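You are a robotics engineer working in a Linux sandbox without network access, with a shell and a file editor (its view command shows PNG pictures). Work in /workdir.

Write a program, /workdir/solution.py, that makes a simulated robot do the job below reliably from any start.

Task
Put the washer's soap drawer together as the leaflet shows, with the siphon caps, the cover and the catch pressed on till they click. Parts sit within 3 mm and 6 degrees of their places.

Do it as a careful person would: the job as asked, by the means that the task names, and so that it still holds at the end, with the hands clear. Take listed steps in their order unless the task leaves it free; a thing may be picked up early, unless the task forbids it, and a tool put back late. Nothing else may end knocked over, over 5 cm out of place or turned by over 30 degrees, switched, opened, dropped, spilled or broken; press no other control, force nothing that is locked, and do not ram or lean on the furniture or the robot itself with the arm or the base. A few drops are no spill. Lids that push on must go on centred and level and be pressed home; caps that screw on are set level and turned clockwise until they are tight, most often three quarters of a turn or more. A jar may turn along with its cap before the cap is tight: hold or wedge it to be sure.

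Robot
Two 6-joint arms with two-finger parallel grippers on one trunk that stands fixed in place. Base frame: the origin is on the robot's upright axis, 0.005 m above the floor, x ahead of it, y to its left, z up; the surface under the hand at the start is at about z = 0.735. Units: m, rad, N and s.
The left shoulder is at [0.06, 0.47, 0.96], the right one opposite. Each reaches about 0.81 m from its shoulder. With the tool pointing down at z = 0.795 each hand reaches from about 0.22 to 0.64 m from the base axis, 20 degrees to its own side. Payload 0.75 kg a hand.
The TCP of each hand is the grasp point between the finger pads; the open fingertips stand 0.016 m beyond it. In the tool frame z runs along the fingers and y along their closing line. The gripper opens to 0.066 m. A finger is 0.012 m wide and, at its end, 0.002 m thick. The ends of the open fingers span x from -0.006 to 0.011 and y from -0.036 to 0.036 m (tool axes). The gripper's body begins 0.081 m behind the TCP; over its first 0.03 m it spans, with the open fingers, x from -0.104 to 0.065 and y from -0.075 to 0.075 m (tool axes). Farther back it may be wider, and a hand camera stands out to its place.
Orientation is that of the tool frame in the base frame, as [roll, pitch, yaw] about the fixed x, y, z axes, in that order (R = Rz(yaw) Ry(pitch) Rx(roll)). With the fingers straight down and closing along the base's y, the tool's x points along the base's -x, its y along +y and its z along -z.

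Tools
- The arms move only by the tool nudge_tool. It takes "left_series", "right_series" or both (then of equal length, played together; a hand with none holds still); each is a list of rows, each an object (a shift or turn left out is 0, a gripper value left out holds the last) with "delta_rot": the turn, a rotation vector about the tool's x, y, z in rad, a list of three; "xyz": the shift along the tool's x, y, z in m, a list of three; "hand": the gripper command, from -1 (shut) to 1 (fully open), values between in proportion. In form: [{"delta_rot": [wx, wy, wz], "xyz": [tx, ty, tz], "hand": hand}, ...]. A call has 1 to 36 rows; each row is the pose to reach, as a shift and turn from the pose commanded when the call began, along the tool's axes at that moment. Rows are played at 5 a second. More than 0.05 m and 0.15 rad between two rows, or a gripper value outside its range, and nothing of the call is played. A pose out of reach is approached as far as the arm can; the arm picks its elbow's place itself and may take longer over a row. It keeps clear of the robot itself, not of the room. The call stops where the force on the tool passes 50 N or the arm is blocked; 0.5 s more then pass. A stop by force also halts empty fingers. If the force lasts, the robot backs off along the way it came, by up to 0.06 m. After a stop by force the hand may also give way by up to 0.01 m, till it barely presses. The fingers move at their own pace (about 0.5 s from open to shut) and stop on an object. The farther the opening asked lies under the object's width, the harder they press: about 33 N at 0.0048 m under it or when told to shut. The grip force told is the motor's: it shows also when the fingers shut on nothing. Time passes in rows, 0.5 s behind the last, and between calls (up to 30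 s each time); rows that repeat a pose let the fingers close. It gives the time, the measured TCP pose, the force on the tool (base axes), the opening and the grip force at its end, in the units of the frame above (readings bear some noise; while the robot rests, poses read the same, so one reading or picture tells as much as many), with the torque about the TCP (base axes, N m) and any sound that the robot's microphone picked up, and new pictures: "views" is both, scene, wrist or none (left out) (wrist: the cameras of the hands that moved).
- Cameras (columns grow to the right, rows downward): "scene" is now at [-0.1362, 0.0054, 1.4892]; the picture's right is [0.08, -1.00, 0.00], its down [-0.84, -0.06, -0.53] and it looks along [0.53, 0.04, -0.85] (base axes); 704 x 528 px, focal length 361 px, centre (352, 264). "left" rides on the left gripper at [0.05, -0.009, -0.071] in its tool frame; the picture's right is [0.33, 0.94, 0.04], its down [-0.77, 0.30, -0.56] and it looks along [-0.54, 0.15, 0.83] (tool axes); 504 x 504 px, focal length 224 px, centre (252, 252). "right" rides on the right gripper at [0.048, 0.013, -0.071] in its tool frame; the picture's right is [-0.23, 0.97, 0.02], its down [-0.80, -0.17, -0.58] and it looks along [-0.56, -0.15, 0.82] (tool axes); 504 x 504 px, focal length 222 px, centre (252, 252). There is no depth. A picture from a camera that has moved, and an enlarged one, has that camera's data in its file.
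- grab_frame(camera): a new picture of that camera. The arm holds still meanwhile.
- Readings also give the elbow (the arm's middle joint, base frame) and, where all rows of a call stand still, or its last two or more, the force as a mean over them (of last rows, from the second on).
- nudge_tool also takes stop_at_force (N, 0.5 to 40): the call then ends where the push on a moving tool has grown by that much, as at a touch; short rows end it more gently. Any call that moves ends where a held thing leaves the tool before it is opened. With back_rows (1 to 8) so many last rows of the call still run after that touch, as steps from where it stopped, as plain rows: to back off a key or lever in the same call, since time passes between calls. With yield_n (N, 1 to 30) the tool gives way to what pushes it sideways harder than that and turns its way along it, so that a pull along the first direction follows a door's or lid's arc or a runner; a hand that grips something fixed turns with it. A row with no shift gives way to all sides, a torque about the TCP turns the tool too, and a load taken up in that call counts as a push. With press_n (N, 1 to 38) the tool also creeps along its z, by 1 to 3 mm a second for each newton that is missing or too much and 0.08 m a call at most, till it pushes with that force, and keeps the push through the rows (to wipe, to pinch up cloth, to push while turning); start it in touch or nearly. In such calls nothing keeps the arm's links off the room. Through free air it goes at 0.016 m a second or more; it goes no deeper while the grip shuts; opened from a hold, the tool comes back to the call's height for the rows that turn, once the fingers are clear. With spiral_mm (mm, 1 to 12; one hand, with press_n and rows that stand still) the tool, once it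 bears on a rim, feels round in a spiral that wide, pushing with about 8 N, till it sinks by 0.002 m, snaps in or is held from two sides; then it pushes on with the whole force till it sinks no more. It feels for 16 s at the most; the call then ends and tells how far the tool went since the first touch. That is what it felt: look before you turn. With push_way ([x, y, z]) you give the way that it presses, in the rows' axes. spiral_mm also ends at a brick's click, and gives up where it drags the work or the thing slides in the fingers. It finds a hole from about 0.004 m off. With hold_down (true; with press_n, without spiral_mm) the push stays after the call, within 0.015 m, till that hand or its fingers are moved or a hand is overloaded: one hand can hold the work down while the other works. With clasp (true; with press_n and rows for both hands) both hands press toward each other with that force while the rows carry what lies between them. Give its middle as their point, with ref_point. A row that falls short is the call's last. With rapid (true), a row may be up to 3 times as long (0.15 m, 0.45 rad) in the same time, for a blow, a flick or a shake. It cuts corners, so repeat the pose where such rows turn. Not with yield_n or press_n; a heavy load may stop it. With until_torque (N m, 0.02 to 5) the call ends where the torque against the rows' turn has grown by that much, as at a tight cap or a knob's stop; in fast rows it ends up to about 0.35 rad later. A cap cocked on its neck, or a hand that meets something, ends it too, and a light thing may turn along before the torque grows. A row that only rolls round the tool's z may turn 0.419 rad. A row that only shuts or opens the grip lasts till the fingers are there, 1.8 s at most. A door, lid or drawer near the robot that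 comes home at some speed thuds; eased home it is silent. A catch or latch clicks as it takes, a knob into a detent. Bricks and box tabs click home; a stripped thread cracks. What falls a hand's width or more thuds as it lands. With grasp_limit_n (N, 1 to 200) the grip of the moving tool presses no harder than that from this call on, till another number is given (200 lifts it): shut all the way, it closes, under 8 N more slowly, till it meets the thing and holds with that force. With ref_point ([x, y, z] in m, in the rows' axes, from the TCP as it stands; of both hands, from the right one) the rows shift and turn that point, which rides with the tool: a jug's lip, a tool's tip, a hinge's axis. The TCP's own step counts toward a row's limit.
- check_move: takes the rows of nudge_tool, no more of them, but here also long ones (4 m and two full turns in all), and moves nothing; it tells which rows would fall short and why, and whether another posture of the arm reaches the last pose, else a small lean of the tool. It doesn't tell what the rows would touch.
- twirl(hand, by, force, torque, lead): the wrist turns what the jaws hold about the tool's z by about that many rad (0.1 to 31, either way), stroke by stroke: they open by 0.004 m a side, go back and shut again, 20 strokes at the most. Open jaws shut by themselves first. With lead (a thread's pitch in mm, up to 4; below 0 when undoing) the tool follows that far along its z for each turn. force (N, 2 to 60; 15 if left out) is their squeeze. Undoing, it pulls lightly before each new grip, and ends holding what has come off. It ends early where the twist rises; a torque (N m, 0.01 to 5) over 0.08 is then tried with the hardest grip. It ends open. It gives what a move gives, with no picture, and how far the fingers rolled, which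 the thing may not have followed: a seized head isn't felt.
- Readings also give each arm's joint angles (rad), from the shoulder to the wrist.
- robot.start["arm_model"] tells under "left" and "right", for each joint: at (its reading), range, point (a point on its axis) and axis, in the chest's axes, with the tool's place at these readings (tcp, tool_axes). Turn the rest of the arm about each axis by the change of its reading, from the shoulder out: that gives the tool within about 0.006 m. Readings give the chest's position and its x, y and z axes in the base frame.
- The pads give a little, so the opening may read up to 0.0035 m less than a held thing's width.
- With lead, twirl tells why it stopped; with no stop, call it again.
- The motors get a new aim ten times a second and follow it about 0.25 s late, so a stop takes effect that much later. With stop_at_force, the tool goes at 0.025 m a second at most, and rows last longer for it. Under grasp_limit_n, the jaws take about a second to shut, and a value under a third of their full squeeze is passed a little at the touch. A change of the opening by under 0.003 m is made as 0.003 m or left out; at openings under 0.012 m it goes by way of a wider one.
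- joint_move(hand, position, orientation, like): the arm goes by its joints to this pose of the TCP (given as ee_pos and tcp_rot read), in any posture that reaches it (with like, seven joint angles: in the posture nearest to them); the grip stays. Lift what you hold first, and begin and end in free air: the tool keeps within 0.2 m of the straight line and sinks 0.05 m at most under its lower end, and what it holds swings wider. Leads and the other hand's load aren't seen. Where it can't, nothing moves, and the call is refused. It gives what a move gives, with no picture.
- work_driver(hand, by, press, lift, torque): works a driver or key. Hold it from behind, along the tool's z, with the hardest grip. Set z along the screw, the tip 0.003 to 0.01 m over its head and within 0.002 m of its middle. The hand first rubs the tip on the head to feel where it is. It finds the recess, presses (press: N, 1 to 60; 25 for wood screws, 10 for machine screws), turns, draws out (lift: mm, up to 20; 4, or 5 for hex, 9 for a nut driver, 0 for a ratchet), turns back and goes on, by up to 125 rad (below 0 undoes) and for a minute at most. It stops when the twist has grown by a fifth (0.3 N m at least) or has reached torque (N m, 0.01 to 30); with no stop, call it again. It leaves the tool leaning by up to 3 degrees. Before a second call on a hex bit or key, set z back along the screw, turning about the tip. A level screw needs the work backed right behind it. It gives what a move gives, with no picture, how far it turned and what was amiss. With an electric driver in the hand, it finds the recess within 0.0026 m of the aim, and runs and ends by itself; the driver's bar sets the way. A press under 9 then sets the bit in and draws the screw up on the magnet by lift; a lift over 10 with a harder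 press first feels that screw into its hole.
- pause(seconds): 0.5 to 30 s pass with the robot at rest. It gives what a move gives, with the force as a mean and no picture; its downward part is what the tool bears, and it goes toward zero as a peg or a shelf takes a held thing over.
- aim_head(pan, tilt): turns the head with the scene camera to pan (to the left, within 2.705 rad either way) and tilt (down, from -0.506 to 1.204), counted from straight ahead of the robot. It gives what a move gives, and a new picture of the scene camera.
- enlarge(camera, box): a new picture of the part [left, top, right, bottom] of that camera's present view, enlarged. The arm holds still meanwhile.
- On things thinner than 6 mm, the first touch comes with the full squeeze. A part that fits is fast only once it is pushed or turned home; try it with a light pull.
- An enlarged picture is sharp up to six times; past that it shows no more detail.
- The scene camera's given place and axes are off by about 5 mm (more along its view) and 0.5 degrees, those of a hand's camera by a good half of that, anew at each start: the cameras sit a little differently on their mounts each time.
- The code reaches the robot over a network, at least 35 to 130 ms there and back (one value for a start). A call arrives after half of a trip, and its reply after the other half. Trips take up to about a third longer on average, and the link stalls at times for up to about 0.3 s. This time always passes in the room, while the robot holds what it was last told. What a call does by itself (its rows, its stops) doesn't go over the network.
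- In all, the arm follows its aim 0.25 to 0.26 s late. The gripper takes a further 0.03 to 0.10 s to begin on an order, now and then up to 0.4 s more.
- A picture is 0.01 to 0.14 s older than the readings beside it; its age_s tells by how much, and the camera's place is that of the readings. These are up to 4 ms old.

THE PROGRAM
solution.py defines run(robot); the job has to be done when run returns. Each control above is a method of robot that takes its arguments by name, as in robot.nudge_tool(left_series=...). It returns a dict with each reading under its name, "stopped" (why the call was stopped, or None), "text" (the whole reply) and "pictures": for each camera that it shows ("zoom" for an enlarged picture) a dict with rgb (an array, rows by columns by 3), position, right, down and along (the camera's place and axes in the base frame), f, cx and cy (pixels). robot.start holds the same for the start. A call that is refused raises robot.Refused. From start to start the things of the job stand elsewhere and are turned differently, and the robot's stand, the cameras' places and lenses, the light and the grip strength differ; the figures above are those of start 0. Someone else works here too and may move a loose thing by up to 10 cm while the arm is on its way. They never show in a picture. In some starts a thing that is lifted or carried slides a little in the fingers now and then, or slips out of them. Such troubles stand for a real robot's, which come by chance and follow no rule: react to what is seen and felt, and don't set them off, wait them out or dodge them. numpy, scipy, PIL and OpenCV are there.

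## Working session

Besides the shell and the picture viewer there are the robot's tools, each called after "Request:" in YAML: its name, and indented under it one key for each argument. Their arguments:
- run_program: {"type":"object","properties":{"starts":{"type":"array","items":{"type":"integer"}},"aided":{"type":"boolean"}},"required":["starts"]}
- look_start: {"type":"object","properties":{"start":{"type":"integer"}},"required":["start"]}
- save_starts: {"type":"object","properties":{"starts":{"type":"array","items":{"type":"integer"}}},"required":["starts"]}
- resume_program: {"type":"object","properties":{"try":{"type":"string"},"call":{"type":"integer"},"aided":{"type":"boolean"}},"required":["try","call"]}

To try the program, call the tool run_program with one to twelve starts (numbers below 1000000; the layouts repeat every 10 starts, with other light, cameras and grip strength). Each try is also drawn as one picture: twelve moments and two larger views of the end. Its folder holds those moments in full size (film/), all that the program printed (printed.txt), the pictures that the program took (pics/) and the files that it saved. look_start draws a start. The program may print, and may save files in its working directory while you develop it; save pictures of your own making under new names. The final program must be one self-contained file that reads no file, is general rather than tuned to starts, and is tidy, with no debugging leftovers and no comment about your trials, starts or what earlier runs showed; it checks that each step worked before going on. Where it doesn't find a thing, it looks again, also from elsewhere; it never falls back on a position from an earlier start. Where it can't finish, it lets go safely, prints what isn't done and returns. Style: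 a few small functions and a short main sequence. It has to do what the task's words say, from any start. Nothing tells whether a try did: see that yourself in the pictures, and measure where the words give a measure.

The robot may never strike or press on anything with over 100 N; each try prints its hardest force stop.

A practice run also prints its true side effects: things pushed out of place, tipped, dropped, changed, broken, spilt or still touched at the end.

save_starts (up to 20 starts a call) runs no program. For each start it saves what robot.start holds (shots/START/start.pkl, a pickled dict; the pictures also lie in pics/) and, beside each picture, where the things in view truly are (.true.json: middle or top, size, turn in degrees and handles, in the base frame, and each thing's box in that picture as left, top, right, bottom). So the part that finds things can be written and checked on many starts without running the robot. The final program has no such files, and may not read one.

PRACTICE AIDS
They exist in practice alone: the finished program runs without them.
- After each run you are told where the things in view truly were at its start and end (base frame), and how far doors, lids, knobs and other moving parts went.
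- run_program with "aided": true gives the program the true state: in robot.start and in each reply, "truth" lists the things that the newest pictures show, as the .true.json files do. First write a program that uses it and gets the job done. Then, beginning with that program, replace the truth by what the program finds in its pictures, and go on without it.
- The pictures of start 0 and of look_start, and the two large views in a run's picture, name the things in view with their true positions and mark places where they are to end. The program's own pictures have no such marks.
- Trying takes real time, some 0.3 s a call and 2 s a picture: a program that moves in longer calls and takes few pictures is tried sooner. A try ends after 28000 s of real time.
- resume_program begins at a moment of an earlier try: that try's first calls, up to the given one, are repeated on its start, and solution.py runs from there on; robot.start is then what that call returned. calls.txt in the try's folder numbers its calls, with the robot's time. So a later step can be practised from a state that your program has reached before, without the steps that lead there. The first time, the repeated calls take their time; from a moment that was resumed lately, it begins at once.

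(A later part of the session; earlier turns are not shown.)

```bash
cd /workdir && wc -l src/*.py && cat src/c_fit.py && cat dev/coltest.py
```

```text
  213 src/a_geom.py
  166 src/b_parts.py
  173 src/c_fit.py
  185 src/d_arm.py
  120 src/e_cell.py
  238 src/f_see.py
  255 src/g_plan.py
  152 src/h_handle.py
  196 src/i_seat.py
   66 src/j_main.py
 1764 total
# ---------------------------------------------------------------- fitting shapes to pictures

GLARE = 243                                             # the brightness above which white on white shows no edge


def camera_pose(raw):
    return pose(raw['position'], turn_of(np.array([raw['right'], raw['down'], raw['along']]).T))


class Picture:
    """A picture with its lens, the camera's pose T, and the bodies that ride along in front of the camera."""

    def __init__(self, raw, T, riders=()):
        self.rgb, self.f, self.centre = np.asarray(raw['rgb']), raw['f'], np.array([raw['cx'], raw['cy']]) - 0.5
        self.T, self.riders, self.size = T, riders, np.array(self.rgb.shape[1::-1])
        self.smooth = cv2.GaussianBlur(self.rgb.astype(np.float32), (0, 0), 0.7)

    @property
    def eye(self):
        return self.T[:3, 3]

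    @property
    def fingers(self):
        return [(shape, self.T @ T) for shape, T in self.riders]

    def project(self, points):
        local = (points - self.eye) @ self.T[:3, :3]
        return self.centre + self.f * local[..., :2] / np.maximum(local[..., 2:], 1e-3)

    def on_level(self, pixels, z):
        flat = (np.asarray(pixels) - self.centre) / self.f
        rays = np.concatenate([flat, np.ones_like(flat[..., :1])], axis=-1) @ self.T[:3, :3].T
        return self.eye + rays * (z - self.eye[2]) / np.minimum(rays[..., 2:], -1e-3)

    def shows(self, points, screens=()):
        """Which points lie in the picture and not behind the fingers or one of the (shape, pose) screens."""
        pixels = self.project(points)
        seen = ((pixels > 3) & (pixels < self.size - 4)).all(axis=1)
        rays = unit(points - self.eye)
        for shape, T in [*self.fingers, *screens]:
            near = seen & (norm(np.cross(rays, apply(T, shape.middle) - self.eye), axis=1) < shape.reach)
            if near.any():
                seen[near] = shape.crossing(apply(inv(T), self.eye), apply(inv(T), points[near] - rays[near] * MM)) > 1
        return seen

    def colours(self, pixels):
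        return cv2.remap(self.smooth, pixels.astype(np.float32), None, cv2.INTER_LINEAR,
                         borderMode=cv2.BORDER_REPLICATE)

    def coloured(self, colour):
        """Which pixels have a colour. Those that are near the table's are told from it by comparison."""
        low, high = np.array(COLOURS[colour][:3]).T
        hsv = cv2.cvtColor(self.smooth / 256, cv2.COLOR_RGB2HSV)
        shown = ((hsv >= low) & (hsv <= high)).all(axis=2)
        hue, saturation, value = hsv.transpose(2, 0, 1)
        warmth, glow = saturation * np.cos((hue - 20) * DEG), saturation * value
        warm = warmth[(warmth > 0.14) & (value > 0.2)]
        neutral = warmth < max(0.15, 0.64 * np.percentile(warm, 85) if warm.size else 0)
        table = ~neutral & (value > 0.2)
        if colour == 'white':
            shown &= neutral
        elif colour == 'grey':
            shown &= neutral & ~self.coloured('wood') & ~self.coloured('teal')
        elif colour == 'wood' and table.any():
            shown &= self.smooth[..., 1] > 1.33 * np.median(self.smooth[table, 1])
        elif colour == 'orange' and table.any():
            shown &= saturation > min(0.86, np.median(saturation[table]) + 0.08)
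            shown &= glow > min(0.5, 1.5 * np.median(glow[table]))
        return shown

    def silhouette(self, bodies, shrink=1):
        canvas = np.zeros(self.size[::-1] // shrink, np.uint8)
        for shape, T in bodies:
            for solid in shape.solids:
                corners = solid.corners + solid.radius * unit(solid.corners - solid.corners.mean(axis=0))
                pixels = np.clip((self.project(apply(T, corners)) + 0.5) / shrink - 0.5, -2000, 2000)
                cv2.fillConvexPoly(canvas, cv2.convexHull((pixels * 8).astype(np.int32)), 1, shift=3)
        return canvas


class EdgeMatch:
    """The picture's edges that lie within some pixels across each visible edge of a part."""

    def __init__(self, pic, part, T, span, screens):
        points, tangents, out, outline = part.shape.edges_from(apply(inv(T), pic.eye))
        seen = np.flatnonzero(pic.shows(apply(T, points), [*screens, *part.fittings(T)]))
        seen = seen[np.argsort(~outline[seen], kind='stable')]
        spacing = 0.7 * part.shape.step * pic.f / norm(apply(T, part.shape.middle) - pic.eye)
        seen = seen[np.unique(pic.project(apply(T, points[seen])) // spacing @ [1, 1000], return_index=True)[1]]
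        self.pic, self.points, outline = pic, points[seen], outline[seen]
        self.pixels = pic.project(apply(T, self.points))
        along = unit(pic.project(apply(T, self.points + tangents[seen] * 1e-4)) - self.pixels)
        self.across = along[:, ::-1] * [1, -1]
        outward = pic.project(apply(T, self.points + out[seen] * 1e-4)) - self.pixels
        self.across *= np.sign(dots(self.across, outward) + 1e-12)[:, None]
        steps = np.arange(-span - 2, span + 3.0)
        self.places = self.strength = self.glare = np.zeros((0, 1))
        if not len(seen):
            return
        strip = self.pixels[:, None] + steps[:, None] * self.across[:, None]
        left, middle, right = (pic.colours(strip + k * along[:, None]) for k in (-1.5, 0, 1.5))
        colour = (left + middle + right) / 3
        fall, sideways = (colour[:, :-2] - colour[:, 2:]) / 2, (left - right)[:, 1:-1] / 3
        tinted = (fall @ np.float32(COLOURS[part.colour][3]).T).max(axis=2)
        slope = np.where(outline[:, None], tinted, norm(fall, axis=2) * 0.58)
        a, b, c = slope[:, :-2], slope[:, 1:-1], slope[:, 2:]
        peak = (b > a) & (b >= c) & (b > 1.5) & (norm(sideways, axis=2) < 0.5 * norm(fall, axis=2))[:, 1:-1]
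        strength = np.where(peak, b / (abs(b) + 8), 0)
        self.glare = (part.colour == 'white') & ~outline & (colour[:, len(steps) // 2].min(axis=1) > GLARE)
        strength[self.glare & (span < 6)] = 0
        places = steps[2:-2] + np.where(peak, 0.5 * (a - c) / np.minimum(a - 2 * b + c, -1e-6), 0)
        best = np.argsort(-strength, axis=1)[:, :5]
        self.places, self.strength = (np.take_along_axis(v, best, axis=1) for v in (places, strength))

    def pull(self, T, pivot, width):
        """Per edge point: how it moves with the pose, how far off the picture's edge is, and its weight."""
        points = apply(T, self.points)
        pixels = self.pic.project(points)
        off = self.places - dots(pixels - self.pixels, self.across)[:, None]
        weights = self.strength ** 2 * np.exp(-0.5 * (off / width) ** 2)
        total = weights.sum(axis=1)
        depth = (points - self.pic.eye) @ self.pic.T[:3, 2]
        local = np.c_[self.pic.f * self.across, -dots(self.across, pixels - self.pic.centre)] / depth[:, None]
        shift = local @ self.pic.T[:3, :3].T
        return (np.c_[shift, np.cross(points - pivot, shift)],
                (weights * off).sum(axis=1) / (total + 1e-9), total / (total + 0.1))


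class Fit:
    """Refines a part's pose by its edges, sought up to a span (m) away.

    The doubt is the first pose's spread: sideways and in height (mm), in tilt and in heading (degrees).
    A jolt, in units of the doubt, makes the search begin elsewhere.
    """

    def __init__(self, part, T, pics, doubt, span, screens=(), jolt=np.zeros(6)):
        spread = np.repeat(np.array(doubt) * [MM, MM, DEG, DEG], [2, 1, 2, 1])
        prior, moved = np.diag(spread ** -2.0), jolt * spread
        T = shifted(moved[:3]) @ about(apply(T, part.shape.middle), moved[3:]) @ T
        pivot = apply(T, part.shape.middle)
        zooms = np.array([pic.f / norm(pivot - pic.eye) for pic in pics])
        spans = np.minimum(span * zooms, 70)
        for stage in range(2 + int(np.log(max(spans.max() / 3, 1)) / np.log(1.5) + 0.5)):
            reaches = np.maximum(spans / 1.5 ** stage, 3).round()
            self.matches = [EdgeMatch(pic, part, T, reach, screens) for pic, reach in zip(pics, reaches)]
            for share in (2, 2.5, 3):
                pulls = [match.pull(T, pivot, reach / share) for match, reach in zip(self.matches, reaches)]
                J, off, weight = map(np.concatenate, zip(*pulls))
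                trust = weight / np.repeat(0.5 + reaches / share, [len(p[1]) for p in pulls]) ** 2
                trust *= min(1, 400 / reaches.max() / (len(off) + 1))
                step = np.linalg.solve((J.T * trust) @ J + prior, J.T @ (trust * off) - prior @ moved)
                T = shifted(step[:3]) @ about(pivot, step[3:]) @ T
                pivot, moved = pivot + step[:3], moved + step
        matched = (weight > 0.25) * np.exp(-0.5 * off ** 2)
        expected = len(off) - 0.8 * sum(match.glare.sum() for match in self.matches)
        self.T, self.support, self.score = T, matched.sum(), matched.sum() / (expected + 15)
        if part.shape.slender:                          # the few edges at its ends count for a third
            ends = (unit(J[:, :3]) @ T[:3, :3] @ part.shape.lengthwise) ** 2
            self.score += (matched @ ends / (ends.sum() + 0.5) - self.score) / 3
        self.score -= 0.003 * moved @ prior @ moved


def best_fit(part, starts, pics, doubt, span, screens=(), tries=1, enough=1.0):
    """The best of some tries from each of the first poses; it stops at a fit that scores enough."""
    fits = []
    for jolt in [np.zeros(6), *DICE.normal(0, 0.7, (tries - 1, 6))]:
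        fits += [Fit(part, T, pics, doubt, span, screens, jolt) for T in starts]
        best = max(fits, key=lambda fit: fit.score)
        if best.score >= enough:
            break
    return best


exec(open('/workdir/dev/off.py').read())
import json
NM={'soap drawer shell':'shell','softener cover':'cover','liquid gate':'gate','powder comb':'comb','drawer front':'front','drawer catch':'catch','slotted board':'board'}
R=collections.defaultdict(list); PP={}; FP=collections.defaultdict(list)
for s in range(100,180):
    st=pickle.load(open(f'shots/{s}/start.pkl','rb')); cell=Cell(FakeRobot(s))
    for arm in cell.arms:
        tr=json.load(open(f'shots/{s}/pics/000_{arm.name}.true.json'))['things']; pic=arm.lens()
        sc=[t for t in json.load(open(f'shots/{s}/pics/000_scene.true.json'))['things'] if 'shell' in t['name']][0]['size'][1]/.223
        P=PP.get(sc) or PP.setdefault(sc,parts(sc)); hsv=cv2.cvtColor(pic.smooth/256,cv2.COLOR_RGB2HSV); fing=cv2.dilate(pic.silhouette(pic.fingers),np.ones((15,15)))
        g=pic.on_level(np.stack(np.meshgrid(np.arange(504),np.arange(504)),-1),.74); free=(fing==0)&(g[...,0]>.25)&(g[...,0]<.62)&(abs(g[...,1])<.45)
        for t in tr:
            if 'box' in t: b=np.clip(np.array(t['box'])+[-4,-4,4,4],0,504); free[b[1]:b[3],b[0]:b[2]]=False
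        for c in ('wood','grey','white','orange'): FP[c].append((pic.coloured(c)[free].mean(),s))
        for t in tr:
            if t['name'] not in NM or 'box' not in t: continue
            p=P[NM[t['name']]]; b=np.array(t['box'])
            if b.min()<3 or b.max()>500: continue
            T=turned(Z,t['yaw']*DEG)@p.rests[0]; T=shifted(t['centre']-apply(T,p.shape.middle))@T
            u=pic.project(apply(T,p.shape.corners)); d=(b[:2]+b[2:])/2-(u.min(0)+u.max(0))/2
            c0=pic.centre.copy(); col=pic.coloured(p.colour); best=None
            for e in itertools.product((-3,0,3),repeat=2):
                pic.centre=c0+d+e; m0=cv2.erode(pic.silhouette([(p.shape,T)]),np.ones((3,3)))>0; m=m0&(fing==0); pic.centre=c0
                if m.sum()>60 and m.sum()>.7*m0.sum():
                    r=[col[m].mean(),*np.median(hsv[m],axis=0),s,arm.side,m.sum(),*b]
                    best=r if best is None or r[0]>best[0] else best
            if best: R[p.name].append(best)
ims=[]
for c,v in FP.items(): print('FP',c,np.percentile(np.array(v)[:,0],[50,90,97,100]).round(3).tolist(),max(v)[1])
for k,v in R.items():
    v=np.array(v); v=v[v[:,0].argsort()]; print(k,len(v),v[:8,0],v[:4,4])
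    for r in v[:4]:
        pic=Cell(FakeRobot(int(r[4]))).arms[int(r[5]>0)].lens(); x,y=(r[7:9]+r[9:])/2; h=int(max(r[9:]-r[7:9])*1.3)
        ims+=[cv2.getRectSubPix(i,(h,h),(x,y)) for i in (pic.rgb,np.dstack([pic.coloured(PP[sc][k].colour)*255]*3).astype(np.uint8))]
mont(ims,8,140)
```

```bash
cd /workdir && cat src/f_see.py && cat src/b_parts.py
```

```text
# ---------------------------------------------------------------- finding things

SEARCH_ROUNDS = ([(0.52, 0.05), (0.52, 0.36)], [(0.68, 0.15), (0.33, 0.2)],
                 [(0.55, 0.55), (0.3, 0.45), (0.75, 0.4), (0.35, 0.0)])
FIRST_DOUBT = (15, 4, 3, 15)
SURE = 0.62                                             # the credit from which a finding needs no second look


def evidence(cell, part, pic):
    """Per pixel: 1 where the part's colour shows, 0 where it does not, and in between where something else stands."""
    shown = pic.coloured(part.colour).astype(np.float32)
    alike = (part.colour, {'grey': 'white', 'white': 'wood'}.get(part.colour))
    placed = [(thing, base.T @ T) for base in cell.standing(part)
              for thing, T in [(base, np.eye(4)), *((fitted, fitted.seat) for fitted in base.fitted)]]
    for thing, T in placed:
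        covered = cv2.dilate(pic.silhouette([(thing.shape, T)]), np.ones((5, 5))) > 0
        shown[covered] = 0.2 if thing is cell.leaflet or thing.colour in alike else np.maximum(shown[covered], 0.2)
    shown[cv2.dilate(pic.silhouette(pic.fingers), np.ones((9, 9))) > 0] = 0.2
    return shown


def blobs(cell, part, pic, count):
    """Places on the table where a patch of the part's colour and size shows, the likeliest first."""
    shown = cv2.resize(evidence(cell, part, pic), pic.size // 2, interpolation=cv2.INTER_AREA)
    pixels = np.stack(np.meshgrid(*map(np.arange, pic.size // 2)), axis=-1) * 2 + 0.5
    places = pic.on_level(pixels, cell.table + apply(part.rests[0], part.shape.middle)[2])
    size = part.shape.reach * pic.f / 2 / (pic.eye[2] - cell.table)
    peaks = cv2.GaussianBlur(shown, (0, 0), size * 0.35) - cv2.GaussianBlur(shown, (0, 0), size)
    peaks[(abs(places[..., 0] - 0.53) > 0.34) | (abs(places[..., 1]) > 0.7)] = 0
    for _ in range(count):
        if peaks.max() > 0.06:
            place = places.reshape(-1, 3)[peaks.argmax()]
            peaks[norm(places - place, axis=2) < part.shape.reach] = 0
            yield place


def guesses(cell, part, pic, place, anyhow=False):
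    """The poses near a place whose outlines best enclose the part's colour: resting level, or lying anyhow."""
    def rated(T, rise):
        middle = apply(T, part.shape.middle)
        aloft = pic.on_level(pic.project(place), ground + rise + middle[2] - part.shape.foot(T))
        inside = pic.silhouette([(part.shape, shifted(aloft - middle) @ T)], shrink)
        halo = cv2.dilate(inside, np.ones((7, 7))) - inside
        pattern = np.float32(inside / max(inside.sum(), 1) - halo / max(halo.sum(), 1))
        _, score, _, at = cv2.minMaxLoc(cv2.matchTemplate(shown, pattern, cv2.TM_CCORR))
        found = pic.on_level(pic.project(aloft) + (np.array(at) - slide) * shrink, aloft[2])
        return score, shifted(found - middle) @ T, rise

    def improved(guess):
        for spread in np.geomspace(0.3, 0.05, 40):
            turn, rise = DICE.normal(0, spread, 3), abs(DICE.normal(guess[2], spread * room))
            guess = max(guess, rated(pose((0, 0, 0), turn) @ guess[1], rise), key=lambda guess: guess[0])
        return guess

    size = part.shape.reach * pic.f / norm(place - pic.eye)
    shrink, ground = max(1, int(size / 22)), cell.ground(part, place)
    slide = int(0.6 * size / shrink)
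    shown = cv2.resize(evidence(cell, part, pic), pic.size // shrink, interpolation=cv2.INTER_AREA)
    shown = np.pad(shown, slide, constant_values=0.2)
    if anyhow:
        room = 0.07 if cell.shell.covers(place, 0.04) else 0.015
        turns = Rotation.random(600, DICE).as_rotvec()
        ranked = [rated(pose((0, 0, 0), turn), DICE.uniform(0, room)) for turn in turns]
    else:
        ranked = [rated(T, 0) for rest in part.rests
                  for T in spins(24)[:24 // (len(part.twins) if abs(rest[2, 2]) > 0.99 else 1)] @ rest]
    ranked.sort(key=lambda guess: -guess[0])
    return [T for score, T, _ in (map(improved, ranked[:16]) if anyhow else ranked[:5]) if score > 0.2]


def credit(cell, part, fit, pic):
    """The fit's score, cut down where little of the part is in view or its inside has another colour."""
    T, screens = fit.T, cell.bodies(part) + part.fittings(fit.T)
    rows, columns = np.nonzero(pic.silhouette([(part.shape, T)])[::4, ::4])
    far = pic.eye + (np.c_[(np.c_[columns, rows] * 4 - pic.centre) / pic.f, np.ones(len(rows))]) @ pic.T[:3, :3].T
    depth = np.minimum(part.shape.crossing(apply(inv(T), pic.eye), apply(inv(T), far)), 1)
    seen = (depth < 1) & pic.shows(pic.eye + depth[:, None] * (far - pic.eye), screens)
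    filled = pic.coloured(part.colour)[rows * 4, columns * 4][seen].sum() / (seen.sum() + 10)
    in_view = pic.shows(landmarks(part, T), screens).mean()
    return fit.score * min(1, filled / 0.55) * np.interp(in_view, (0, 0.45, 0.9), (0, 0.8, 1))


def identify(cell, arm, part, place, doubt, thorough=False):
    """Looks closely at a place: how credible it is that the part is there, and its pose."""
    pic = arm.close_up(place[None], part.shape.reach * 1.25 + 0.015)
    found, screens = [(0, None)], cell.bodies(part)
    for anyhow in (False, True)[:1 + thorough]:
        starts = guesses(cell, part, pic, place, anyhow) if found[-1][0] < SURE else []
        starts += [about(apply(T, part.shape.middle), Z * np.pi) @ T for T in starts[:3]]
        rough, fine = ((8, 12, 12, 12), (8, 8, 5, 5)) if anyhow else (doubt, (4, 3, 2, 3))
        fits = [Fit(part, T, [pic], rough, part.shape.reach * 0.15, screens) for T in starts]
        fit = max(fits, key=lambda fit: credit(cell, part, fit, pic), default=None)
        if fit and fit.score > 0.15:
            fit = best_fit(part, [fit.T], [pic], fine, 0.004, screens, 8, 0.75)
            found.append((credit(cell, part, fit, pic) - 0.05 * anyhow, fit.T))
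            note('identify', part, pic, fit, found[-1][0], 'anyhow' * anyhow)
    return max(found, key=lambda finding: finding[0])


def examine(cell, arm, part, place, doubt):
    """Follows up a weak sign of a part from nearer by."""
    reach = part.shape.reach
    view(cell, arm, place + reach * spins(8)[:, :3, 0], 0.13 + reach, Z + DICE.normal(0, 0.25, 3) * [1, 1, 0])
    if cell.shell.covers(place, 0.04):
        relocate(cell, arm, cell.shell, (5, 4, 1.5, 3))
    place = min(blobs(cell, part, arm.picture(), 4), key=lambda blob: norm(blob - place), default=place)
    belief, T = identify(cell, arm, part, place, doubt, part in cell.loose and part.last_seen is not None)
    if belief > max(0.48, part.least_score):
        cell.settle(part, T)


def find_leaflet(cell):
    """Finds the leaflet by its bright rim against the table, so that its drawings are not taken for parts."""
    places = itertools.product(np.arange(0.58, 0.95, 0.008), np.arange(-0.4, 0.4, 0.015), [cell.table])
    poses = chains(shifted(list(places)), turned(Z, np.arange(-20, 21, 2) * DEG))
    rim = [[(3, y, 8), (-8, y, 0)] for y in range(-210, 211, 30)]
    rim += [[(0.365 * z, s * 210, z), (0.365 * z - 8, s * 235, z)] for z in (10, 30, 50, 70) for s in BOTH]
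    scores = np.zeros(len(poses))
    for arm in cell.arms:
        park(cell, cell.other(arm))
        view(cell, arm, np.array([(0.75, y, cell.table) for y in np.linspace(-0.4, 0.4, 17)]), 0.5, Z - X, height=0.15)
        pic = arm.picture()
        white = np.where(pic.silhouette(pic.fingers), np.nan, pic.coloured('white'))
        white = np.pad(white, 1, constant_values=np.nan)
        for pair in np.array(rim) * MM:
            pixels = pic.project(pair @ poses[:, :3, :3].swapaxes(1, 2) + poses[:, None, :3, 3])
            columns, rows = np.clip(pixels + 1.5, 0, pic.size + 1).astype(int).T
            scores += np.nan_to_num(np.subtract(*white[rows, columns]))
    cell.leaflet.T = poses[scores.argmax()] if scores.max() > 14 else None
    note('leaflet', cell.leaflet, pic, Fit(cell.leaflet, poses[scores.argmax()], [pic], (.001,) * 4, .001), scores.max())


def scan(cell, arm, parts, doubt, spot, width):
    """Looks for the missing parts around a spot; returns the weak signs of those that it did not find for sure."""
    missing, signs = [part for part in parts if part.T is None], []
    if not missing:
        return []
    park(cell, cell.other(arm))
    patch = np.array([*spot, cell.table]) + [(a, b, 0) for a in (-0.1, 0.1) for b in (-width, 0, width)]
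    view(cell, arm, patch, 0.16 + 1.1 * width, DICE.normal([-0.4, 0.2 * arm.side, 1], 0.12), height=0.15)
    whole = arm.picture()
    for part in missing:
        for place in blobs(cell, part, whole, 3):
            belief, T = identify(cell, arm, part, place, doubt)
            if belief >= SURE and not part.plain:
                cell.settle(part, T)
                break
            if belief > 0.2 and arm.side * T[1, 3] > -0.15:
                signs.append((belief, arm, part, apply(T, part.shape.middle)))
    return signs


def search(cell, parts, doubt=FIRST_DOUBT):
    """Looks for those parts whose places are not known: where they were last seen, then all over the table."""
    traces = [part.last_seen[:2] for part in parts if part.T is None and part.last_seen is not None]
    rounds = [[(arm, spot, 0.1)] for spot in traces
              for arm in sorted(cell.arms, key=lambda arm: -arm.side * spot[1]) if arm.side * spot[1] > -0.2]
    rounds += [[(arm, (x, y * arm.side), 0.18) for arm in cell.arms for x, y in spots] for spots in SEARCH_ROUNDS]
    for looks in rounds:
        signs = [sign for arm, spot, width in looks for sign in scan(cell, arm, parts, doubt, spot, width)]
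        for _, arm, part, place in sorted(signs, key=lambda sign: -sign[0]):
            if part.T is None:
                examine(cell, arm, part, place, doubt)


def require(cell, parts, doubt=FIRST_DOUBT):
    search(cell, parts, doubt)
    for part in parts:
        if part.T is None:
            raise Setback(f'the {part.name} is not to be seen')


# ---------------------------------------------------------------- calibration

def calibrate_camera(arm):
    """Corrects the camera's place on the hand by where the fingertips show."""
    shape = Shape(finger_hulls(arm.opening / MM, FINGER), 1)
    pic = arm.close_up(apply(arm.T, [[0, s * arm.opening / 2, 0] for s in BOTH]), 0.018)
    pic.riders = ()
    fit = best_fit(Part('fingers', 'black', shape, 1), [arm.T @ shifted(Z * z) for z in (0, 0.004, -0.004)], [pic],
                   (4, 4, 0.02, 0.02), 0.01)
    note('fingers', None, pic, fit, (inv(arm.T) @ fit.T)[:3, 3] / MM)
    if fit.score > 0.4:
        arm.mount = inv(fit.T) @ pic.T
    return fit.score > 0.4


def shell_sightings(cell, arm):
    """The joints' readings, and the shell's pose from the camera, in several postures."""
    sightings, shell, mounted = [], cell.shell, False
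    park(cell, cell.other(arm))
    for distance, x, y in ((0.3, -0.3, 0.3), (0.22, 0, 0), (0.24, 0.2, 0.9), (0.36, -0.4, 1.1), (0.24, -0.9, -0.2),
                           (0.33, -1, 0.2), (0.2, -0.5, 0.5)):
        view(cell, arm, landmarks(shell), distance, np.array([x, y * arm.side, 1]), [shell], 0.13)
        mounted = mounted or calibrate_camera(arm)
        pic = arm.close_up(landmarks(shell), 0.035)
        starts = guesses(cell, shell, pic, shell.middle)[:1]
        starts = [shifted(apply(T, shell.shape.middle) - shell.middle) @ shell.T for T in starts] + [shell.T]
        fit = best_fit(shell, starts, [pic], (25, 20, 4, 4), 0.02, tries=25, enough=0.75)
        fit = best_fit(shell, [fit.T], [pic], (3, 4, 1.5, 1.5), 0.004, tries=5)
        note('sighting', None, pic, fit)
        if fit.score > 0.68:
            shell.T = fit.T
            sightings.append((arm, arm.reading, inv(pic.T) @ fit.T))
    return sightings


def calibrate(cell):
    """Finds the joints' offsets, the parts' scale and the table's height from many views of the level shell."""
    def shell_pose(values):
        return pose(values[13:16], Z * values[16])

    def misfits(values):
        rows = [values[:12] / (np.tile([0.7, 2, 2, 2.5, 2.5, 3], 2) * DEG)]
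        for arm, reading, seen in sightings:
            offsets = values[:12].reshape(2, 6)[cell.arms.index(arm)]
            camera = arm.forward(reading + offsets) @ arm.mount
            error = inv(camera) @ shell_pose(values) @ inv(shifted(seen[:3, 3] * (values[12] - 1)) @ seen)
            rows += [error[:3, 3] / MM, turn_of(error) / (0.25 * DEG)]
        return np.concatenate(rows)

    cell.size_parts(1.0)
    require(cell, [cell.shell], (20, 20, 5, 15))
    groups = [shell_sightings(cell, arm) for arm in cell.arms]
    if min(map(len, groups)) < 4:
        raise Setback('the shell did not show well enough')
    sightings, T = sum(groups, []), cell.shell.T
    solved = least_squares(misfits, np.r_[np.zeros(12), 1, T[:3, 3], np.arctan2(T[1, 0], T[0, 0])], loss='soft_l1')
    note('calibrated', None, None, None, solved.x[:12] / DEG, solved.x[12:], np.abs(solved.fun[12:]).reshape(-1, 6).max(axis=1))
    if np.sort(abs(solved.fun))[-6] > 4:
        raise Setback('the views of the shell do not agree')
    for arm, offsets in zip(cell.arms, solved.x[:12].reshape(2, 6)):
        arm.offsets = offsets
    cell.size_parts(solved.x[12])
    cell.shell.T, cell.table = shell_pose(solved.x), solved.x[15]
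    return True


# ---------------------------------------------------------------- the parts (sizes in mm, at scale 1)

# hue (degrees), saturation and value ranges; and the ways in which the colour differs from what lies around it
COLOURS = {'blue': ((197, 240), (0.4, 1), (0.12, 1), [(-0.7, 0, 0.7)]),
           'teal': ((130, 193), (0.25, 1), (0.1, 1), [(-0.7, 0.7, 0)]),
           'orange': ((4, 52), (0.6, 1), (0.3, 1), [(1, 0, -1), (1, -1, 0), (0.5, 0.5, 0)]),
           'wood': ((14, 66), (0.18, 0.7), (0.35, 1), [(0.3, 0.7, 0)]),
           'grey': ((0, 360), (0, 0.48), (0.08, 0.82), [(-1.3, 0, 1.3), (-0.3, -0.3, -0.2), (0, 0, 0.6)]),
           'white': ((0, 360), (0, 0.38), (0.28, 1), [(0, 0.5, 0.5)]),
           'black': ((0, 360), (0, 1), (0, 0.25), [(-0.6, -0.6, -0.5)])}
UPRIGHT, BOTH = np.eye(4)[None], (1, -1)
FLAT, ON_END, UPENDED = turned(X, [np.pi / 2]), turned(Y, [np.pi / 2]), turned(X, [np.pi])
LEANS, ALL_ROUND = range(-45, 46, 15), range(-180, 180, 15)
SOFTENER_X, MAIN_X = 39.25, -34.25                      # the middles of the shell's two sides


class Part:
    """A thing on the table: its looks, how it can rest and be gripped, and where it belongs on the shell."""

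    def __init__(self, name, colour, shape, scale, rests=(UPRIGHT,), twins=1, grasps=(), seat=None,
                 entry=0, travel=0, clicks=False, tippy=False, plain=False, likenesses=UPRIGHT):
        self.name, self.colour, self.shape, self.clicks = name, colour, shape, clicks
        self.rests = np.array([shifted(-Z * shape.foot(R)) @ R for R in np.vstack(rests) @ shifted(-shape.middle)])
        self.lays = self.rests[tippy:]                  # the rests in which it may be laid down
        self.twins = spins(twins)                       # the turns that leave it looking the same
        self.likenesses = likenesses                    # and those that it could be mistaken for
        self.least_score = 0.56 if colour == 'white' else 0.42  # much else in a room is white, with long edges
        self.plain = plain                              # so featureless that one view is no proof of it
        if grasps:
            self.grasps, self.widths, self.grasp_costs, self.seat_costs = map(np.array, zip(*grasps))
            self.grasps[:, :3, 3] *= scale * MM
            self.widths, self.grasp_costs = self.widths * scale * MM, self.grasp_costs.astype(float)
        self.top = shape.skin[shape.skin[:, 2] > shape.high[2] - MM].mean(axis=0) * [1, 1, 0] + shape.high * Z
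        self.seat = None if seat is None else shifted(np.array(seat) * scale * MM)
        self.entry = entry * scale * MM                 # how high above its seat it first touches
        self.travel = travel * scale * MM               # how far the hand guides it from there
        self.T, self.last_seen, self.fitted = None, None, []
        self.times_laid, self.presses, self.snapped, self.done = 0, 0, False, False

    @property
    def middle(self):
        return apply(self.T, self.shape.middle)

    @property
    def body(self):
        return self.shape, self.T

    def fittings(self, T):
        """The bodies of the parts seated on this one, were it at a pose."""
        return [(part.shape, T @ part.seat) for part in self.fitted]

    def covers(self, place, margin=0.0):
        """Whether a place lies over the part's ground plan."""
        return self.T is not None and (abs(apply(inv(self.T), place)) < self.shape.high + margin)[:2].all()

    def levelled(self, T):
        """The pose, made level if it is close to one of the ways to rest; and whether it is."""
        ups = chains(self.rests, spins(360) if len(self.twins) > 2 else self.twins)[:, 2, :3] @ T[:3, :3].T
        turn = swing(ups[ups[:, 2].argmax()], Z)
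        level = norm(turn) * self.shape.reach < 2.5 * MM
        return about(apply(T, self.shape.middle), turn * level) @ T, level

    def forget(self):
        self.T, self.last_seen = None, self.middle

    def lost(self, why):
        """Forgets the part's place, so that it is sought anew; returns the setback to raise."""
        self.forget()
        return Setback(f'the {self.name} {why}')


def pinches(point, across, width, angles, depth=0, cost=0.0, seat_cost=np.inf):
    """Grasps that close along an axis, with the hand swung about that axis and the tips a depth past the point."""
    toward = -Y if across is Z else -Z
    square = np.eye(4)
    square[:3, :3] = np.array([np.cross(across, toward), across, toward]).T
    return [(shifted(point) @ turned(across, angle * DEG) @ square @ flip @ shifted(Z * depth), width, cost, seat_cost)
            for angle in angles for flip in spins(2)]


def shell_part(scale):
    walls = [box((-74, 74), (-109, 109), (0.2, 3)),
             box((5, 74), (-1.5, 1.5), (1, 60)), box((-75, 75), (107, 110), (0, 60)),
             *(box((x - 1.5, x + 1.5), (-109, 109), (0, 60)) for x in (-73.5, 5, 73.5))]
    flange = hull((s * x, y, z) for s in BOTH for x, z in ((83, 0), (83, 55), (80, 60)) for y in (-110, -107))
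    posts = [rod(SOFTENER_X, s * 52, 4.5, (1, 40), 1.8, 12) for s in BOTH]
    ribs = [box((MAIN_X + s * 11.8, MAIN_X + s * 14.8), (103, 113), (40, 62)) for s in BOTH]
    guides = [hull((x, at + s * y, z) for x in xs for y, z in ((1.9, 1), (5, 1), (5, 58), (4, 58), (1.9, 54)))
              for at in (-30, 52) for xs in ((-74, -67), (-1.5, 5)) for s in BOTH]
    steep, wide = LEANS[2:5], LEANS[1:6]
    holds = [((5, 23, 44), X, steep, 0), ((5, 80, 44), X, steep, 1), ((5, -70, 44), X, wide, 1),
             ((-73.5, 10, 42), X, wide, 2), ((73.5, -50, 42), X, wide, 3), ((73.5, 50, 42), X, wide, 3),
             ((-34, -108.5, 43), Y, wide, 2), ((39, 108.5, 44), Y, wide, 2)]
    grasps = [grasp for point, across, leans, cost in holds for grasp in pinches(point, across, 3, leans, cost=cost)]
    return Part('shell', 'white', Shape([*walls, flange, *posts, *ribs, *guides], 3, scale), scale, grasps=grasps)


def cap_part(scale, name, y):
    shape = Shape([rod(0, 0, 9, (0, 44), 1, 40), rod(0, 0, 13, (43, 46), 0.5, 40)], 1.5, scale)
    by_head = pinches((0, 0, 44.5), Y, 26, range(0, 61, 15), 5, seat_cost=0)[1::2]  # so that the camera sees the stem
    grasps = (by_head + pinches((0, 0, 44.5), Y, 26, range(15, 136, 15), 5, 1)
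              + pinches((0, 0, 24), Y, 18, range(75, 136, 15), 3) + pinches((0, 0, 23), Z, 46, [0], 3, 3))
    return Part(name, 'blue', shape, scale, (turned(Y, [-84.6 * DEG]), UPRIGHT, UPENDED), 24, grasps,
                (SOFTENER_X, y, 5), 35, 20, True)


def cover_part(scale):
    lips = [box((s * 30, s * 32.2), (e * 3, e * 97), (0, 8.5)) for s in BOTH for e in BOTH]
    shape = Shape([box((-35.75, 35.75), (-100, 100), (8, 10)), box((-6, 6), (-27.7, 27.7), (8.2, 26), 1.8), *lips],
                  3, scale, [rod(0, s * 75, 14, (8, 10), 0, 32) for s in BOTH])
    return Part('cover', 'blue', shape, scale, twins=2, grasps=pinches((0, 0, 17), X, 12, LEANS, 2, seat_cost=0),
                seat=(SOFTENER_X, 0, 52), entry=8, travel=3.5, clicks=True)


def blade(a, b, top):
    outline = (a + 2, 0), (a, 4), (a, top), (b, top), (b, 4), (b - 2, 0)
    return hull((x, y, z) for x, z in outline for y in (-1.5, 1.5))


def divider_part(scale, name, colour, plates, y):
    shape = Shape([*plates, box((-14, 14), (-4, 4), (54, 72), 1.2)], 1.5, scale)
    grasps = (pinches((0, 0, 63), X, 28, LEANS, 3, seat_cost=0) + pinches((0, 0, 62), Y, 8, LEANS, 3, seat_cost=8)
              + pinches((0, 0, 62), X, 28, range(-90, 91, 15), -1, 2, 2))
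    return Part(name, colour, shape, scale, (UPRIGHT, turned(X, [87.4 * DEG])), 2, grasps, (MAIN_X, y, 3), 55, 53,
                tippy=True)


def catch_part(scale):
    legs = [box((-11, 11), (s * 2, s * 6.5), (0, 14), 0.65) for s in BOTH]
    grasps = (pinches((0, 0, 20), Y, 13, ALL_ROUND, 3, seat_cost=0)
              + pinches((0, 0, 18), X, 22, ALL_ROUND, 1, seat_cost=8)
              + pinches((0, 0, 14), Z, 28, ALL_ROUND, 1, 1))
    return Part('catch', 'orange', Shape([box((-11, 11), (-6.5, 6.5), (14, 28), 1.95), *legs], 0.8, scale), scale,
                (FLAT, UPRIGHT, ON_END, UPENDED), 2, grasps, (MAIN_X, 108.5, 46), 16, 7.5, True,
                likenesses=[about(Z * 14 * scale * MM, Y * quarter * np.pi / 2) for quarter in range(4)])


def front_part(scale):
    frame = [box((-87.6, 87.6), (-3, 8), (60, 64)), *(box((s * 83.8, s * 87.6), (-3, 8), (0, 61)) for s in BOTH),
             *(box((s * 76.6, s * 85), (4.5, 8), (0, 61)) for s in BOTH)]
    return Part('front', 'white', Shape([box((-100, 100), (-18, 0), (0, 82), 2.6), *frame], 3, scale), scale,
                grasps=pinches((0, -9, 72), Y, 18, LEANS, 2, seat_cost=0), seat=(0, -110.6, 0), entry=60, travel=58,
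                plain=True, likenesses=[about(-Y * 9 * scale * MM, Z * turn) for turn in (0, np.pi)])


def board_part(scale):
    rails = [box((-85, 5), (y + s * 2.3, y + s * 8.9), (8, 26), 1) for y in (-30, 30) for s in BOTH]
    pegs = [rod(60, y, 4, (8, 24), 0.8, 12) for y in (-32, 32)]
    return Part('board', 'wood', Shape([box((-95, 95), (-60, 60), (0, 10), 1.5), *rails, *pegs], 3, scale), scale)


def leaflet_part():
    stand = hull((x, y, z) for x, z in ((0, 0), (104, 285), (207, 0)) for y in (-222, 222))
    return Part('leaflet', 'white', Shape([stand], 6), 1)


def loose_parts(scale):
    """The parts that go on the shell, in the leaflet's order."""
    spans = (-37, -24), (-19.5, -13.5), (-8.5, -2.5), (2.5, 8.5), (13.5, 19.5), (24, 37)
    teeth = [blade(a, b, 36.5) for a, b in spans]
    return [cap_part(scale, 'rear cap', 52), cap_part(scale, 'front cap', -52), cover_part(scale),
            divider_part(scale, 'comb', 'grey', [box((-37, 37), (-1.5, 1.5), (36, 54)), *teeth], -30),
            divider_part(scale, 'gate', 'teal', [blade(-37, 37, 54)], 52),
            catch_part(scale), front_part(scale)]
```

```bash
cd /workdir && cat dev/off.py && ls shots | tr '\n' ' ' && cat /tmp/an.py && cat src/e_cell.py
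```

```text
# offline helpers: exec(open('dev/off.py').read())
import glob,pickle,sys
exec(''.join(open(f).read() for f in sorted(glob.glob('/workdir/src/*.py'))))
np.set_printoptions(precision=2, suppress=True, linewidth=200)
def note(*a): pass
_N={}
def load(run,n):
    if run not in _N: _N[run]=pickle.load(open(glob.glob(f'/workdir/runs/{run}*/notes.pkl')[0] if '_' not in run else f'/workdir/runs/{run}/notes.pkl','rb'))
    d=_N[run][n-1]; pics=[]
    for p in d['pics']:
        T,o,m=min(d['hands'],key=lambda h:norm((h[0]@h[2]-p['T'])[:3,3]))
        pics.append(Picture(dict(p,rgb=cv2.imdecode(p['jpg'],1)),p['T'],[(fingers_shape(round(o/MM)),inv(m))]))
    return d,pics
def parts(s): return {p.name:p for p in [shell_part(s),board_part(s),leaflet_part(),*loose_parts(s)]}
def draw(fit,txt='',z=1):
    ims=[]
    for m in fit.matches:
        im=cv2.resize(m.pic.rgb,None,fx=z,fy=z,interpolation=cv2.INTER_CUBIC); J,off,w=m.pull(fit.T,np.zeros(3),1)
        for u,o,ww in zip(m.pic.project(apply(fit.T,m.points)),off,w):
            cv2.circle(im,tuple((((u+.5)*z-.5)*16).astype(int).tolist()),14,(0,220,0) if ww>.25 and abs(o)<1.2 else (255,0,0),-1,cv2.LINE_AA,4)
        cv2.putText(im,f'{txt} {fit.score:.2f}',(4,20),0,.7,(255,0,255),2); ims.append(im)
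    return ims
def mont(ims,c,sz=None):
    ims=[cv2.resize(i,(sz,sz),interpolation=cv2.INTER_AREA) if sz else i for i in ims]; ims+=[ims[0]*0]*(-len(ims)%c)
    cv2.imwrite('/tmp/s.png',np.vstack([np.hstack(ims[i:i+c]) for i in range(0,len(ims),c)])[...,::-1])
class FakeRobot:
    def __init__(s,n): s.start=pickle.load(open(f'/workdir/shots/{n}/start.pkl','rb'))
def world(run,n,fitted=()):
    d,pics=load(run,n); cell=Cell(FakeRobot(0)); cell.size_parts(d['scale']); cell.table=d['table']
    for p in cell.things: p.T=d['world'].get(p.name)
    cell.shell.fitted=[p for p in cell.loose if p.name in d.get('fitted',fitted)]
    for a,(T,o,m) in zip(cell.arms,d['hands']): a.reading=a.joints(T); a.opening=o; a.mount=m; a.relax()
    return cell,{p.name:p for p in cell.things},d,pics
0 1 10 100 101 102 103 104 105 106 107 108 109 11 110 111 112 113 114 115 116 117 118 119 12 120 1206 121 122 123 124 125 126 127 128 129 13 130 131 132 133 134 135 136 137 138 139 14 140 141 142 143 144 145 146 147 148 149 15 150 151 152 153 154 155 156 157 158 159 16 160 161 162 163 164 165 166 167 168 169 17 170 171 172 173 174 175 176 177 178 179 18 19 2 2300 2306 3 3413 4 5 5527 5528 6 7 8 9 import glob,json,pickle,os,sys
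exec(''.join(open(f).read() for f in sorted(glob.glob('/workdir/src/*.py'))))
np.set_printoptions(precision=1,suppress=True,linewidth=200)
def note(*a): pass
def raw(run,n):
    f=glob.glob(f'/workdir/runs/{run}/pics/{n}*.json')[0]; d=json.load(open(f)); d['rgb']=cv2.imread(f[:-4]+'png')[...,::-1].copy(); return d
run,ref='046_start2300','047_start2300'
S=pickle.loads(pickle.load(open(f'/workdir/runs/{ref}/states.pkl','rb'))[445])
class Bot: start=pickle.load(open('/workdir/shots/2300/start.pkl','rb'))
cell=Cell(Bot); m0=[a.mount for a in cell.arms]; cell.size_parts(S['scale']); cell.table=S['table']
for p in cell.things: p.__dict__.update(S['parts'][p.name])
cell.shell.fitted=[p for p in cell.loose if p.name in S['fitted']]
for a,d in zip(cell.arms,S['arms']): a.__dict__.update(d)
arm=cell.arms[0]; part=cell.loose[5]; arm.load=part; arm.opening=0.011
cell.arms[1].reading=cell.arms[1].home
def pic(n,k=0):
    r=raw(run,'%03d'%n); a=cell.arms[k]; a.reading=a.joints(camera_pose(r)@inv(m0[k])); return a.lens(r)
p=pic(485)
fits=[(Fit(part,arm.T@inv(g),[p],(3,3,5,5),.004),i) for i,g in enumerate(part.grasps[:48])]
f,i=max(fits,key=lambda x:x[0].score); print('grasp',i,f.score); arm.hold=inv(arm.T)@f.T
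f=best_fit(cell.shell,[cell.shell.T],[pic(487)],(15,4,1.5,6),.02,tries=20); print(f.score); cell.shell.T=f.T
for n in (486,489,492,497,500,503,507,510,513,516,519,523,526,529,532,538,542,545,549,552,557,560,563,568,572,575,579,582,586,589):
    P=[pic(n),pic(n+1)]
    fs=measure(cell,cell.shell,[cell.shell.T],P,(5,4,1.5,3),.7); cell.shell.T=fs.T
    f=measure(cell,part,[arm.T@arm.hold],P[:1],(2,2,3,3)); arm.hold=inv(arm.T)@f.T
    D=inv(cell.shell.T@part.seat)@f.T; D=D@min(part.twins,key=lambda W:norm(turn_of(D@W)))
    print(n,'%.2f %.2f'%(fs.score,f.score),D[:3,3]/MM,turn_of(D)/DEG,'shell',fs.T[:3,3]/MM,swing(Z,fs.T[:3,2])[:2]/DEG,'q',arm.reading.round(2).tolist())
# ---------------------------------------------------------------- the work place, and moving about in it

STAND = Shape([box((-200, 185), (-700, 700), (650, 835)),
               *(rod(60, s * 470, 110, (800, 1000), 0, 8) for s in BOTH)], 30)
FOREARM_SHAPE = Shape([box((-30, 30), (-35, 35), (0, 330))], 20)


class Cell:
    """What is known of the arms, the table and the things on it."""

    def __init__(self, robot):
        self.arms = [Arm(robot, 'right', -1), Arm(robot, 'left', 1)]
        self.table, self.leaflet = 0.735, leaflet_part()
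        self.size_parts(1.0)

    def size_parts(self, scale):
        self.shell, self.board, self.loose = shell_part(scale), board_part(scale), loose_parts(scale)
        self.things = sorted([self.leaflet, self.shell, self.board, *self.loose], key=lambda part: -part.shape.reach)

    def other(self, arm):
        return self.arms[arm is self.arms[0]]

    def ground(self, part, place):
        """The height on which a part rests at a place."""
        for base, floor in ((self.board, 0.01), (self.shell, 0.003)):
            if base in self.standing(part) and base.covers(place):
                return self.table + floor
        return self.table

    def settle(self, part, T):
        """Takes a measured pose as the part's, set down on what it seems to rest on."""
        T, level = part.levelled(T)
        gap = part.shape.foot(T) - (self.ground(part, apply(T, part.shape.middle)) if level else self.table)
        part.T = shifted(-Z * gap * (gap < 0.008)) @ T

    def standing(self, *but):
        """The things that rest by themselves and whose places are known."""
        loads = [arm.load for arm in self.arms]
        return [part for part in self.things if part.T is not None and part not in (*but, *loads, *self.shell.fitted)]

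    def bodies(self, *but):
        bodies = [body for part in self.standing(*but) for body in (part.body, *part.fittings(part.T))]
        return [(shape, T) for shape, T in bodies if shape not in [part.shape for part in but]]

    def obstacles(self, arm, *but):
        other = self.other(arm)
        forearm = FOREARM_SHAPE, other.frames(other.q)[2]
        return [*self.bodies(*but), *other.bodies(other.T), forearm, (STAND, np.eye(4))]


def nearest_first(cell):
    """The arms, by their distance from the shell."""
    return sorted(cell.arms, key=lambda arm: norm(arm.T[:3, 3] - cell.shell.middle))


def lowest(bodies):
    return min(shape.foot(T) for shape, T in bodies)


def crossing_at(arm, end, level, tuck):
    """A way through the joints' space that stays above a level, with the arm drawn in by a share on the way."""
    def raised(T):
        q = arm.joints(shifted(Z * max(0, level - lowest(arm.bodies(T)))) @ T)
        return np.clip(q - arm.offsets, JOINT_LOW, JOINT_HIGH) + arm.offsets

    a, b = raised(arm.T), raised(end)
    count = 3 + int(20 * tuck + max(abs(b - a) / [0.05, 0.05, 0.06, 0.09, 0.09, 0.09]))
    t = np.sin(np.linspace(0, np.pi / 2, count))[:, None] ** 2
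    way = a + t * (b - a)
    way += tuck * np.sin(np.pi * t) * (arm.home - way) * [0, 1, 1, 1, 1, 0]
    return np.array([arm.forward(raised(arm.forward(q))) for q in way])


def travel(cell, arm, end, height=0.11):
    """Goes straight up, across at the first clear height from the given one on, and straight down to a pose."""
    others = cell.obstacles(arm)
    for room, tuck, more in itertools.product((0.02, 0.006), (0, 0.35, 0.7), (0, 0.03, 0.06, 0.1, 0.16)):
        way = crossing_at(arm, end, cell.table + height + more, tuck)
        if all(clearance(arm.bodies(T), others, room) >= room for T in way):
            arm.follow([*line(arm.T, way[0], 0.015), way[0], *way, way[-1], *line(way[-1], end, 0.015)])
            return
    raise Setback(f'the {arm.name} arm has no clear way')


def park(cell, arm):
    if abs(arm.q - arm.home)[:3].max() > 0.15:
        travel(cell, arm, arm.forward(np.r_[arm.home[:5], np.clip(arm.q[5], -2.5, 2.5)]), 0.14)


def view(cell, arm, points, distance, toward=Z, skip=(), height=0.11):
    """Takes the camera to where it sees the points well, from about a distance and a direction."""
    middle = (points.min(axis=0) + points.max(axis=0)) / 2
    cameras = chains([shifted(middle)], spins(18), turned(Y, np.arange(110, 180, 11) * DEG), spins(18),
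                     shifted(-Z * distance * np.array([[1], [1.3], [1.7], [2.3]])), [turned(X, -20 * DEG)])
    tools, sights = cameras @ inv(arm.mount), cameras[:, :3, 3] - middle
    costs = (arm.strain(tools) + 2 * np.arccos(np.clip(unit(sights) @ unit(toward), -1, 1))
             + 2 * norm(sights, axis=1) / distance + 0.1 * abs(arm.joints(tools) - arm.q).sum(axis=1))
    costs[hand_shape(66).foot(tools) < cell.table + height] = np.inf
    others, screens = cell.obstacles(arm), cell.obstacles(arm, *skip)
    lens = arm.lens()
    lens.riders = [(fingers_shape(66), inv(arm.mount))]

    def drawbacks(index):
        lens.T = cameras[index]
        if clearance([(hand_shape(66), tools[index])], others, 0.04) < 0.04:
            return np.inf
        return 4 * (1 - lens.shows(points, screens).mean())

    best = cheapest(costs, drawbacks, 1500)
    if best is None:
        raise Setback(f'the {arm.name} camera has no free view')
    travel(cell, arm, tools[best], height)
    if arm.grip < 1:
        arm.set_opening(WIDEST)


def landmarks(part, T=None):
    return apply(part.T if T is None else T, part.shape.skin[::len(part.shape.skin) // 40])
```

Request:
save_starts:
  starts: [200,201,202,203,204,205,206,207,208,209,210,211,212,213,214,215,216,217,218,219]

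```text
shots/200: start.pkl, pics/000_scene.true.json, pics/000_right.true.json, pics/000_left.true.json
shots/201: start.pkl, pics/000_scene.true.json, pics/000_right.true.json, pics/000_left.true.json
shots/202: start.pkl, pics/000_scene.true.json, pics/000_right.true.json, pics/000_left.true.json
shots/203: start.pkl, pics/000_scene.true.json, pics/000_right.true.json, pics/000_left.true.json
shots/204: start.pkl, pics/000_scene.true.json, pics/000_right.true.json, pics/000_left.true.json
shots/205: start.pkl, pics/000_scene.true.json, pics/000_right.true.json, pics/000_left.true.json
shots/206: start.pkl, pics/000_scene.true.json, pics/000_right.true.json, pics/000_left.true.json
shots/207: start.pkl, pics/000_scene.true.json, pics/000_right.true.json, pics/000_left.true.json
shots/208: start.pkl, pics/000_scene.true.json, pics/000_right.true.json, pics/000_left.true.json
shots/209: start.pkl, pics/000_scene.true.json, pics/000_right.true.json, pics/000_left.true.json
shots/210: start.pkl, pics/000_scene.true.json, pics/000_right.true.json, pics/000_left.true.json
shots/211: start.pkl, pics/000_scene.true.json, pics/000_right.true.json, pics/000_left.true.json
shots/212: start.pkl, pics/000_scene.true.json, pics/000_right.true.json, pics/000_left.true.json
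shots/213: start.pkl, pics/000_scene.true.json, pics/000_right.true.json, pics/000_left.true.json
shots/214: start.pkl, pics/000_scene.true.json, pics/000_right.true.json, pics/000_left.true.json
shots/215: start.pkl, pics/000_scene.true.json, pics/000_right.true.json, pics/000_left.true.json
shots/216: start.pkl, pics/000_scene.true.json, pics/000_right.true.json, pics/000_left.true.json
shots/217: start.pkl, pics/000_scene.true.json, pics/000_right.true.json, pics/000_left.true.json
shots/218: start.pkl, pics/000_scene.true.json, pics/000_right.true.json, pics/000_left.true.json
shots/219: start.pkl, pics/000_scene.true.json, pics/000_right.true.json, pics/000_left.true.json
```

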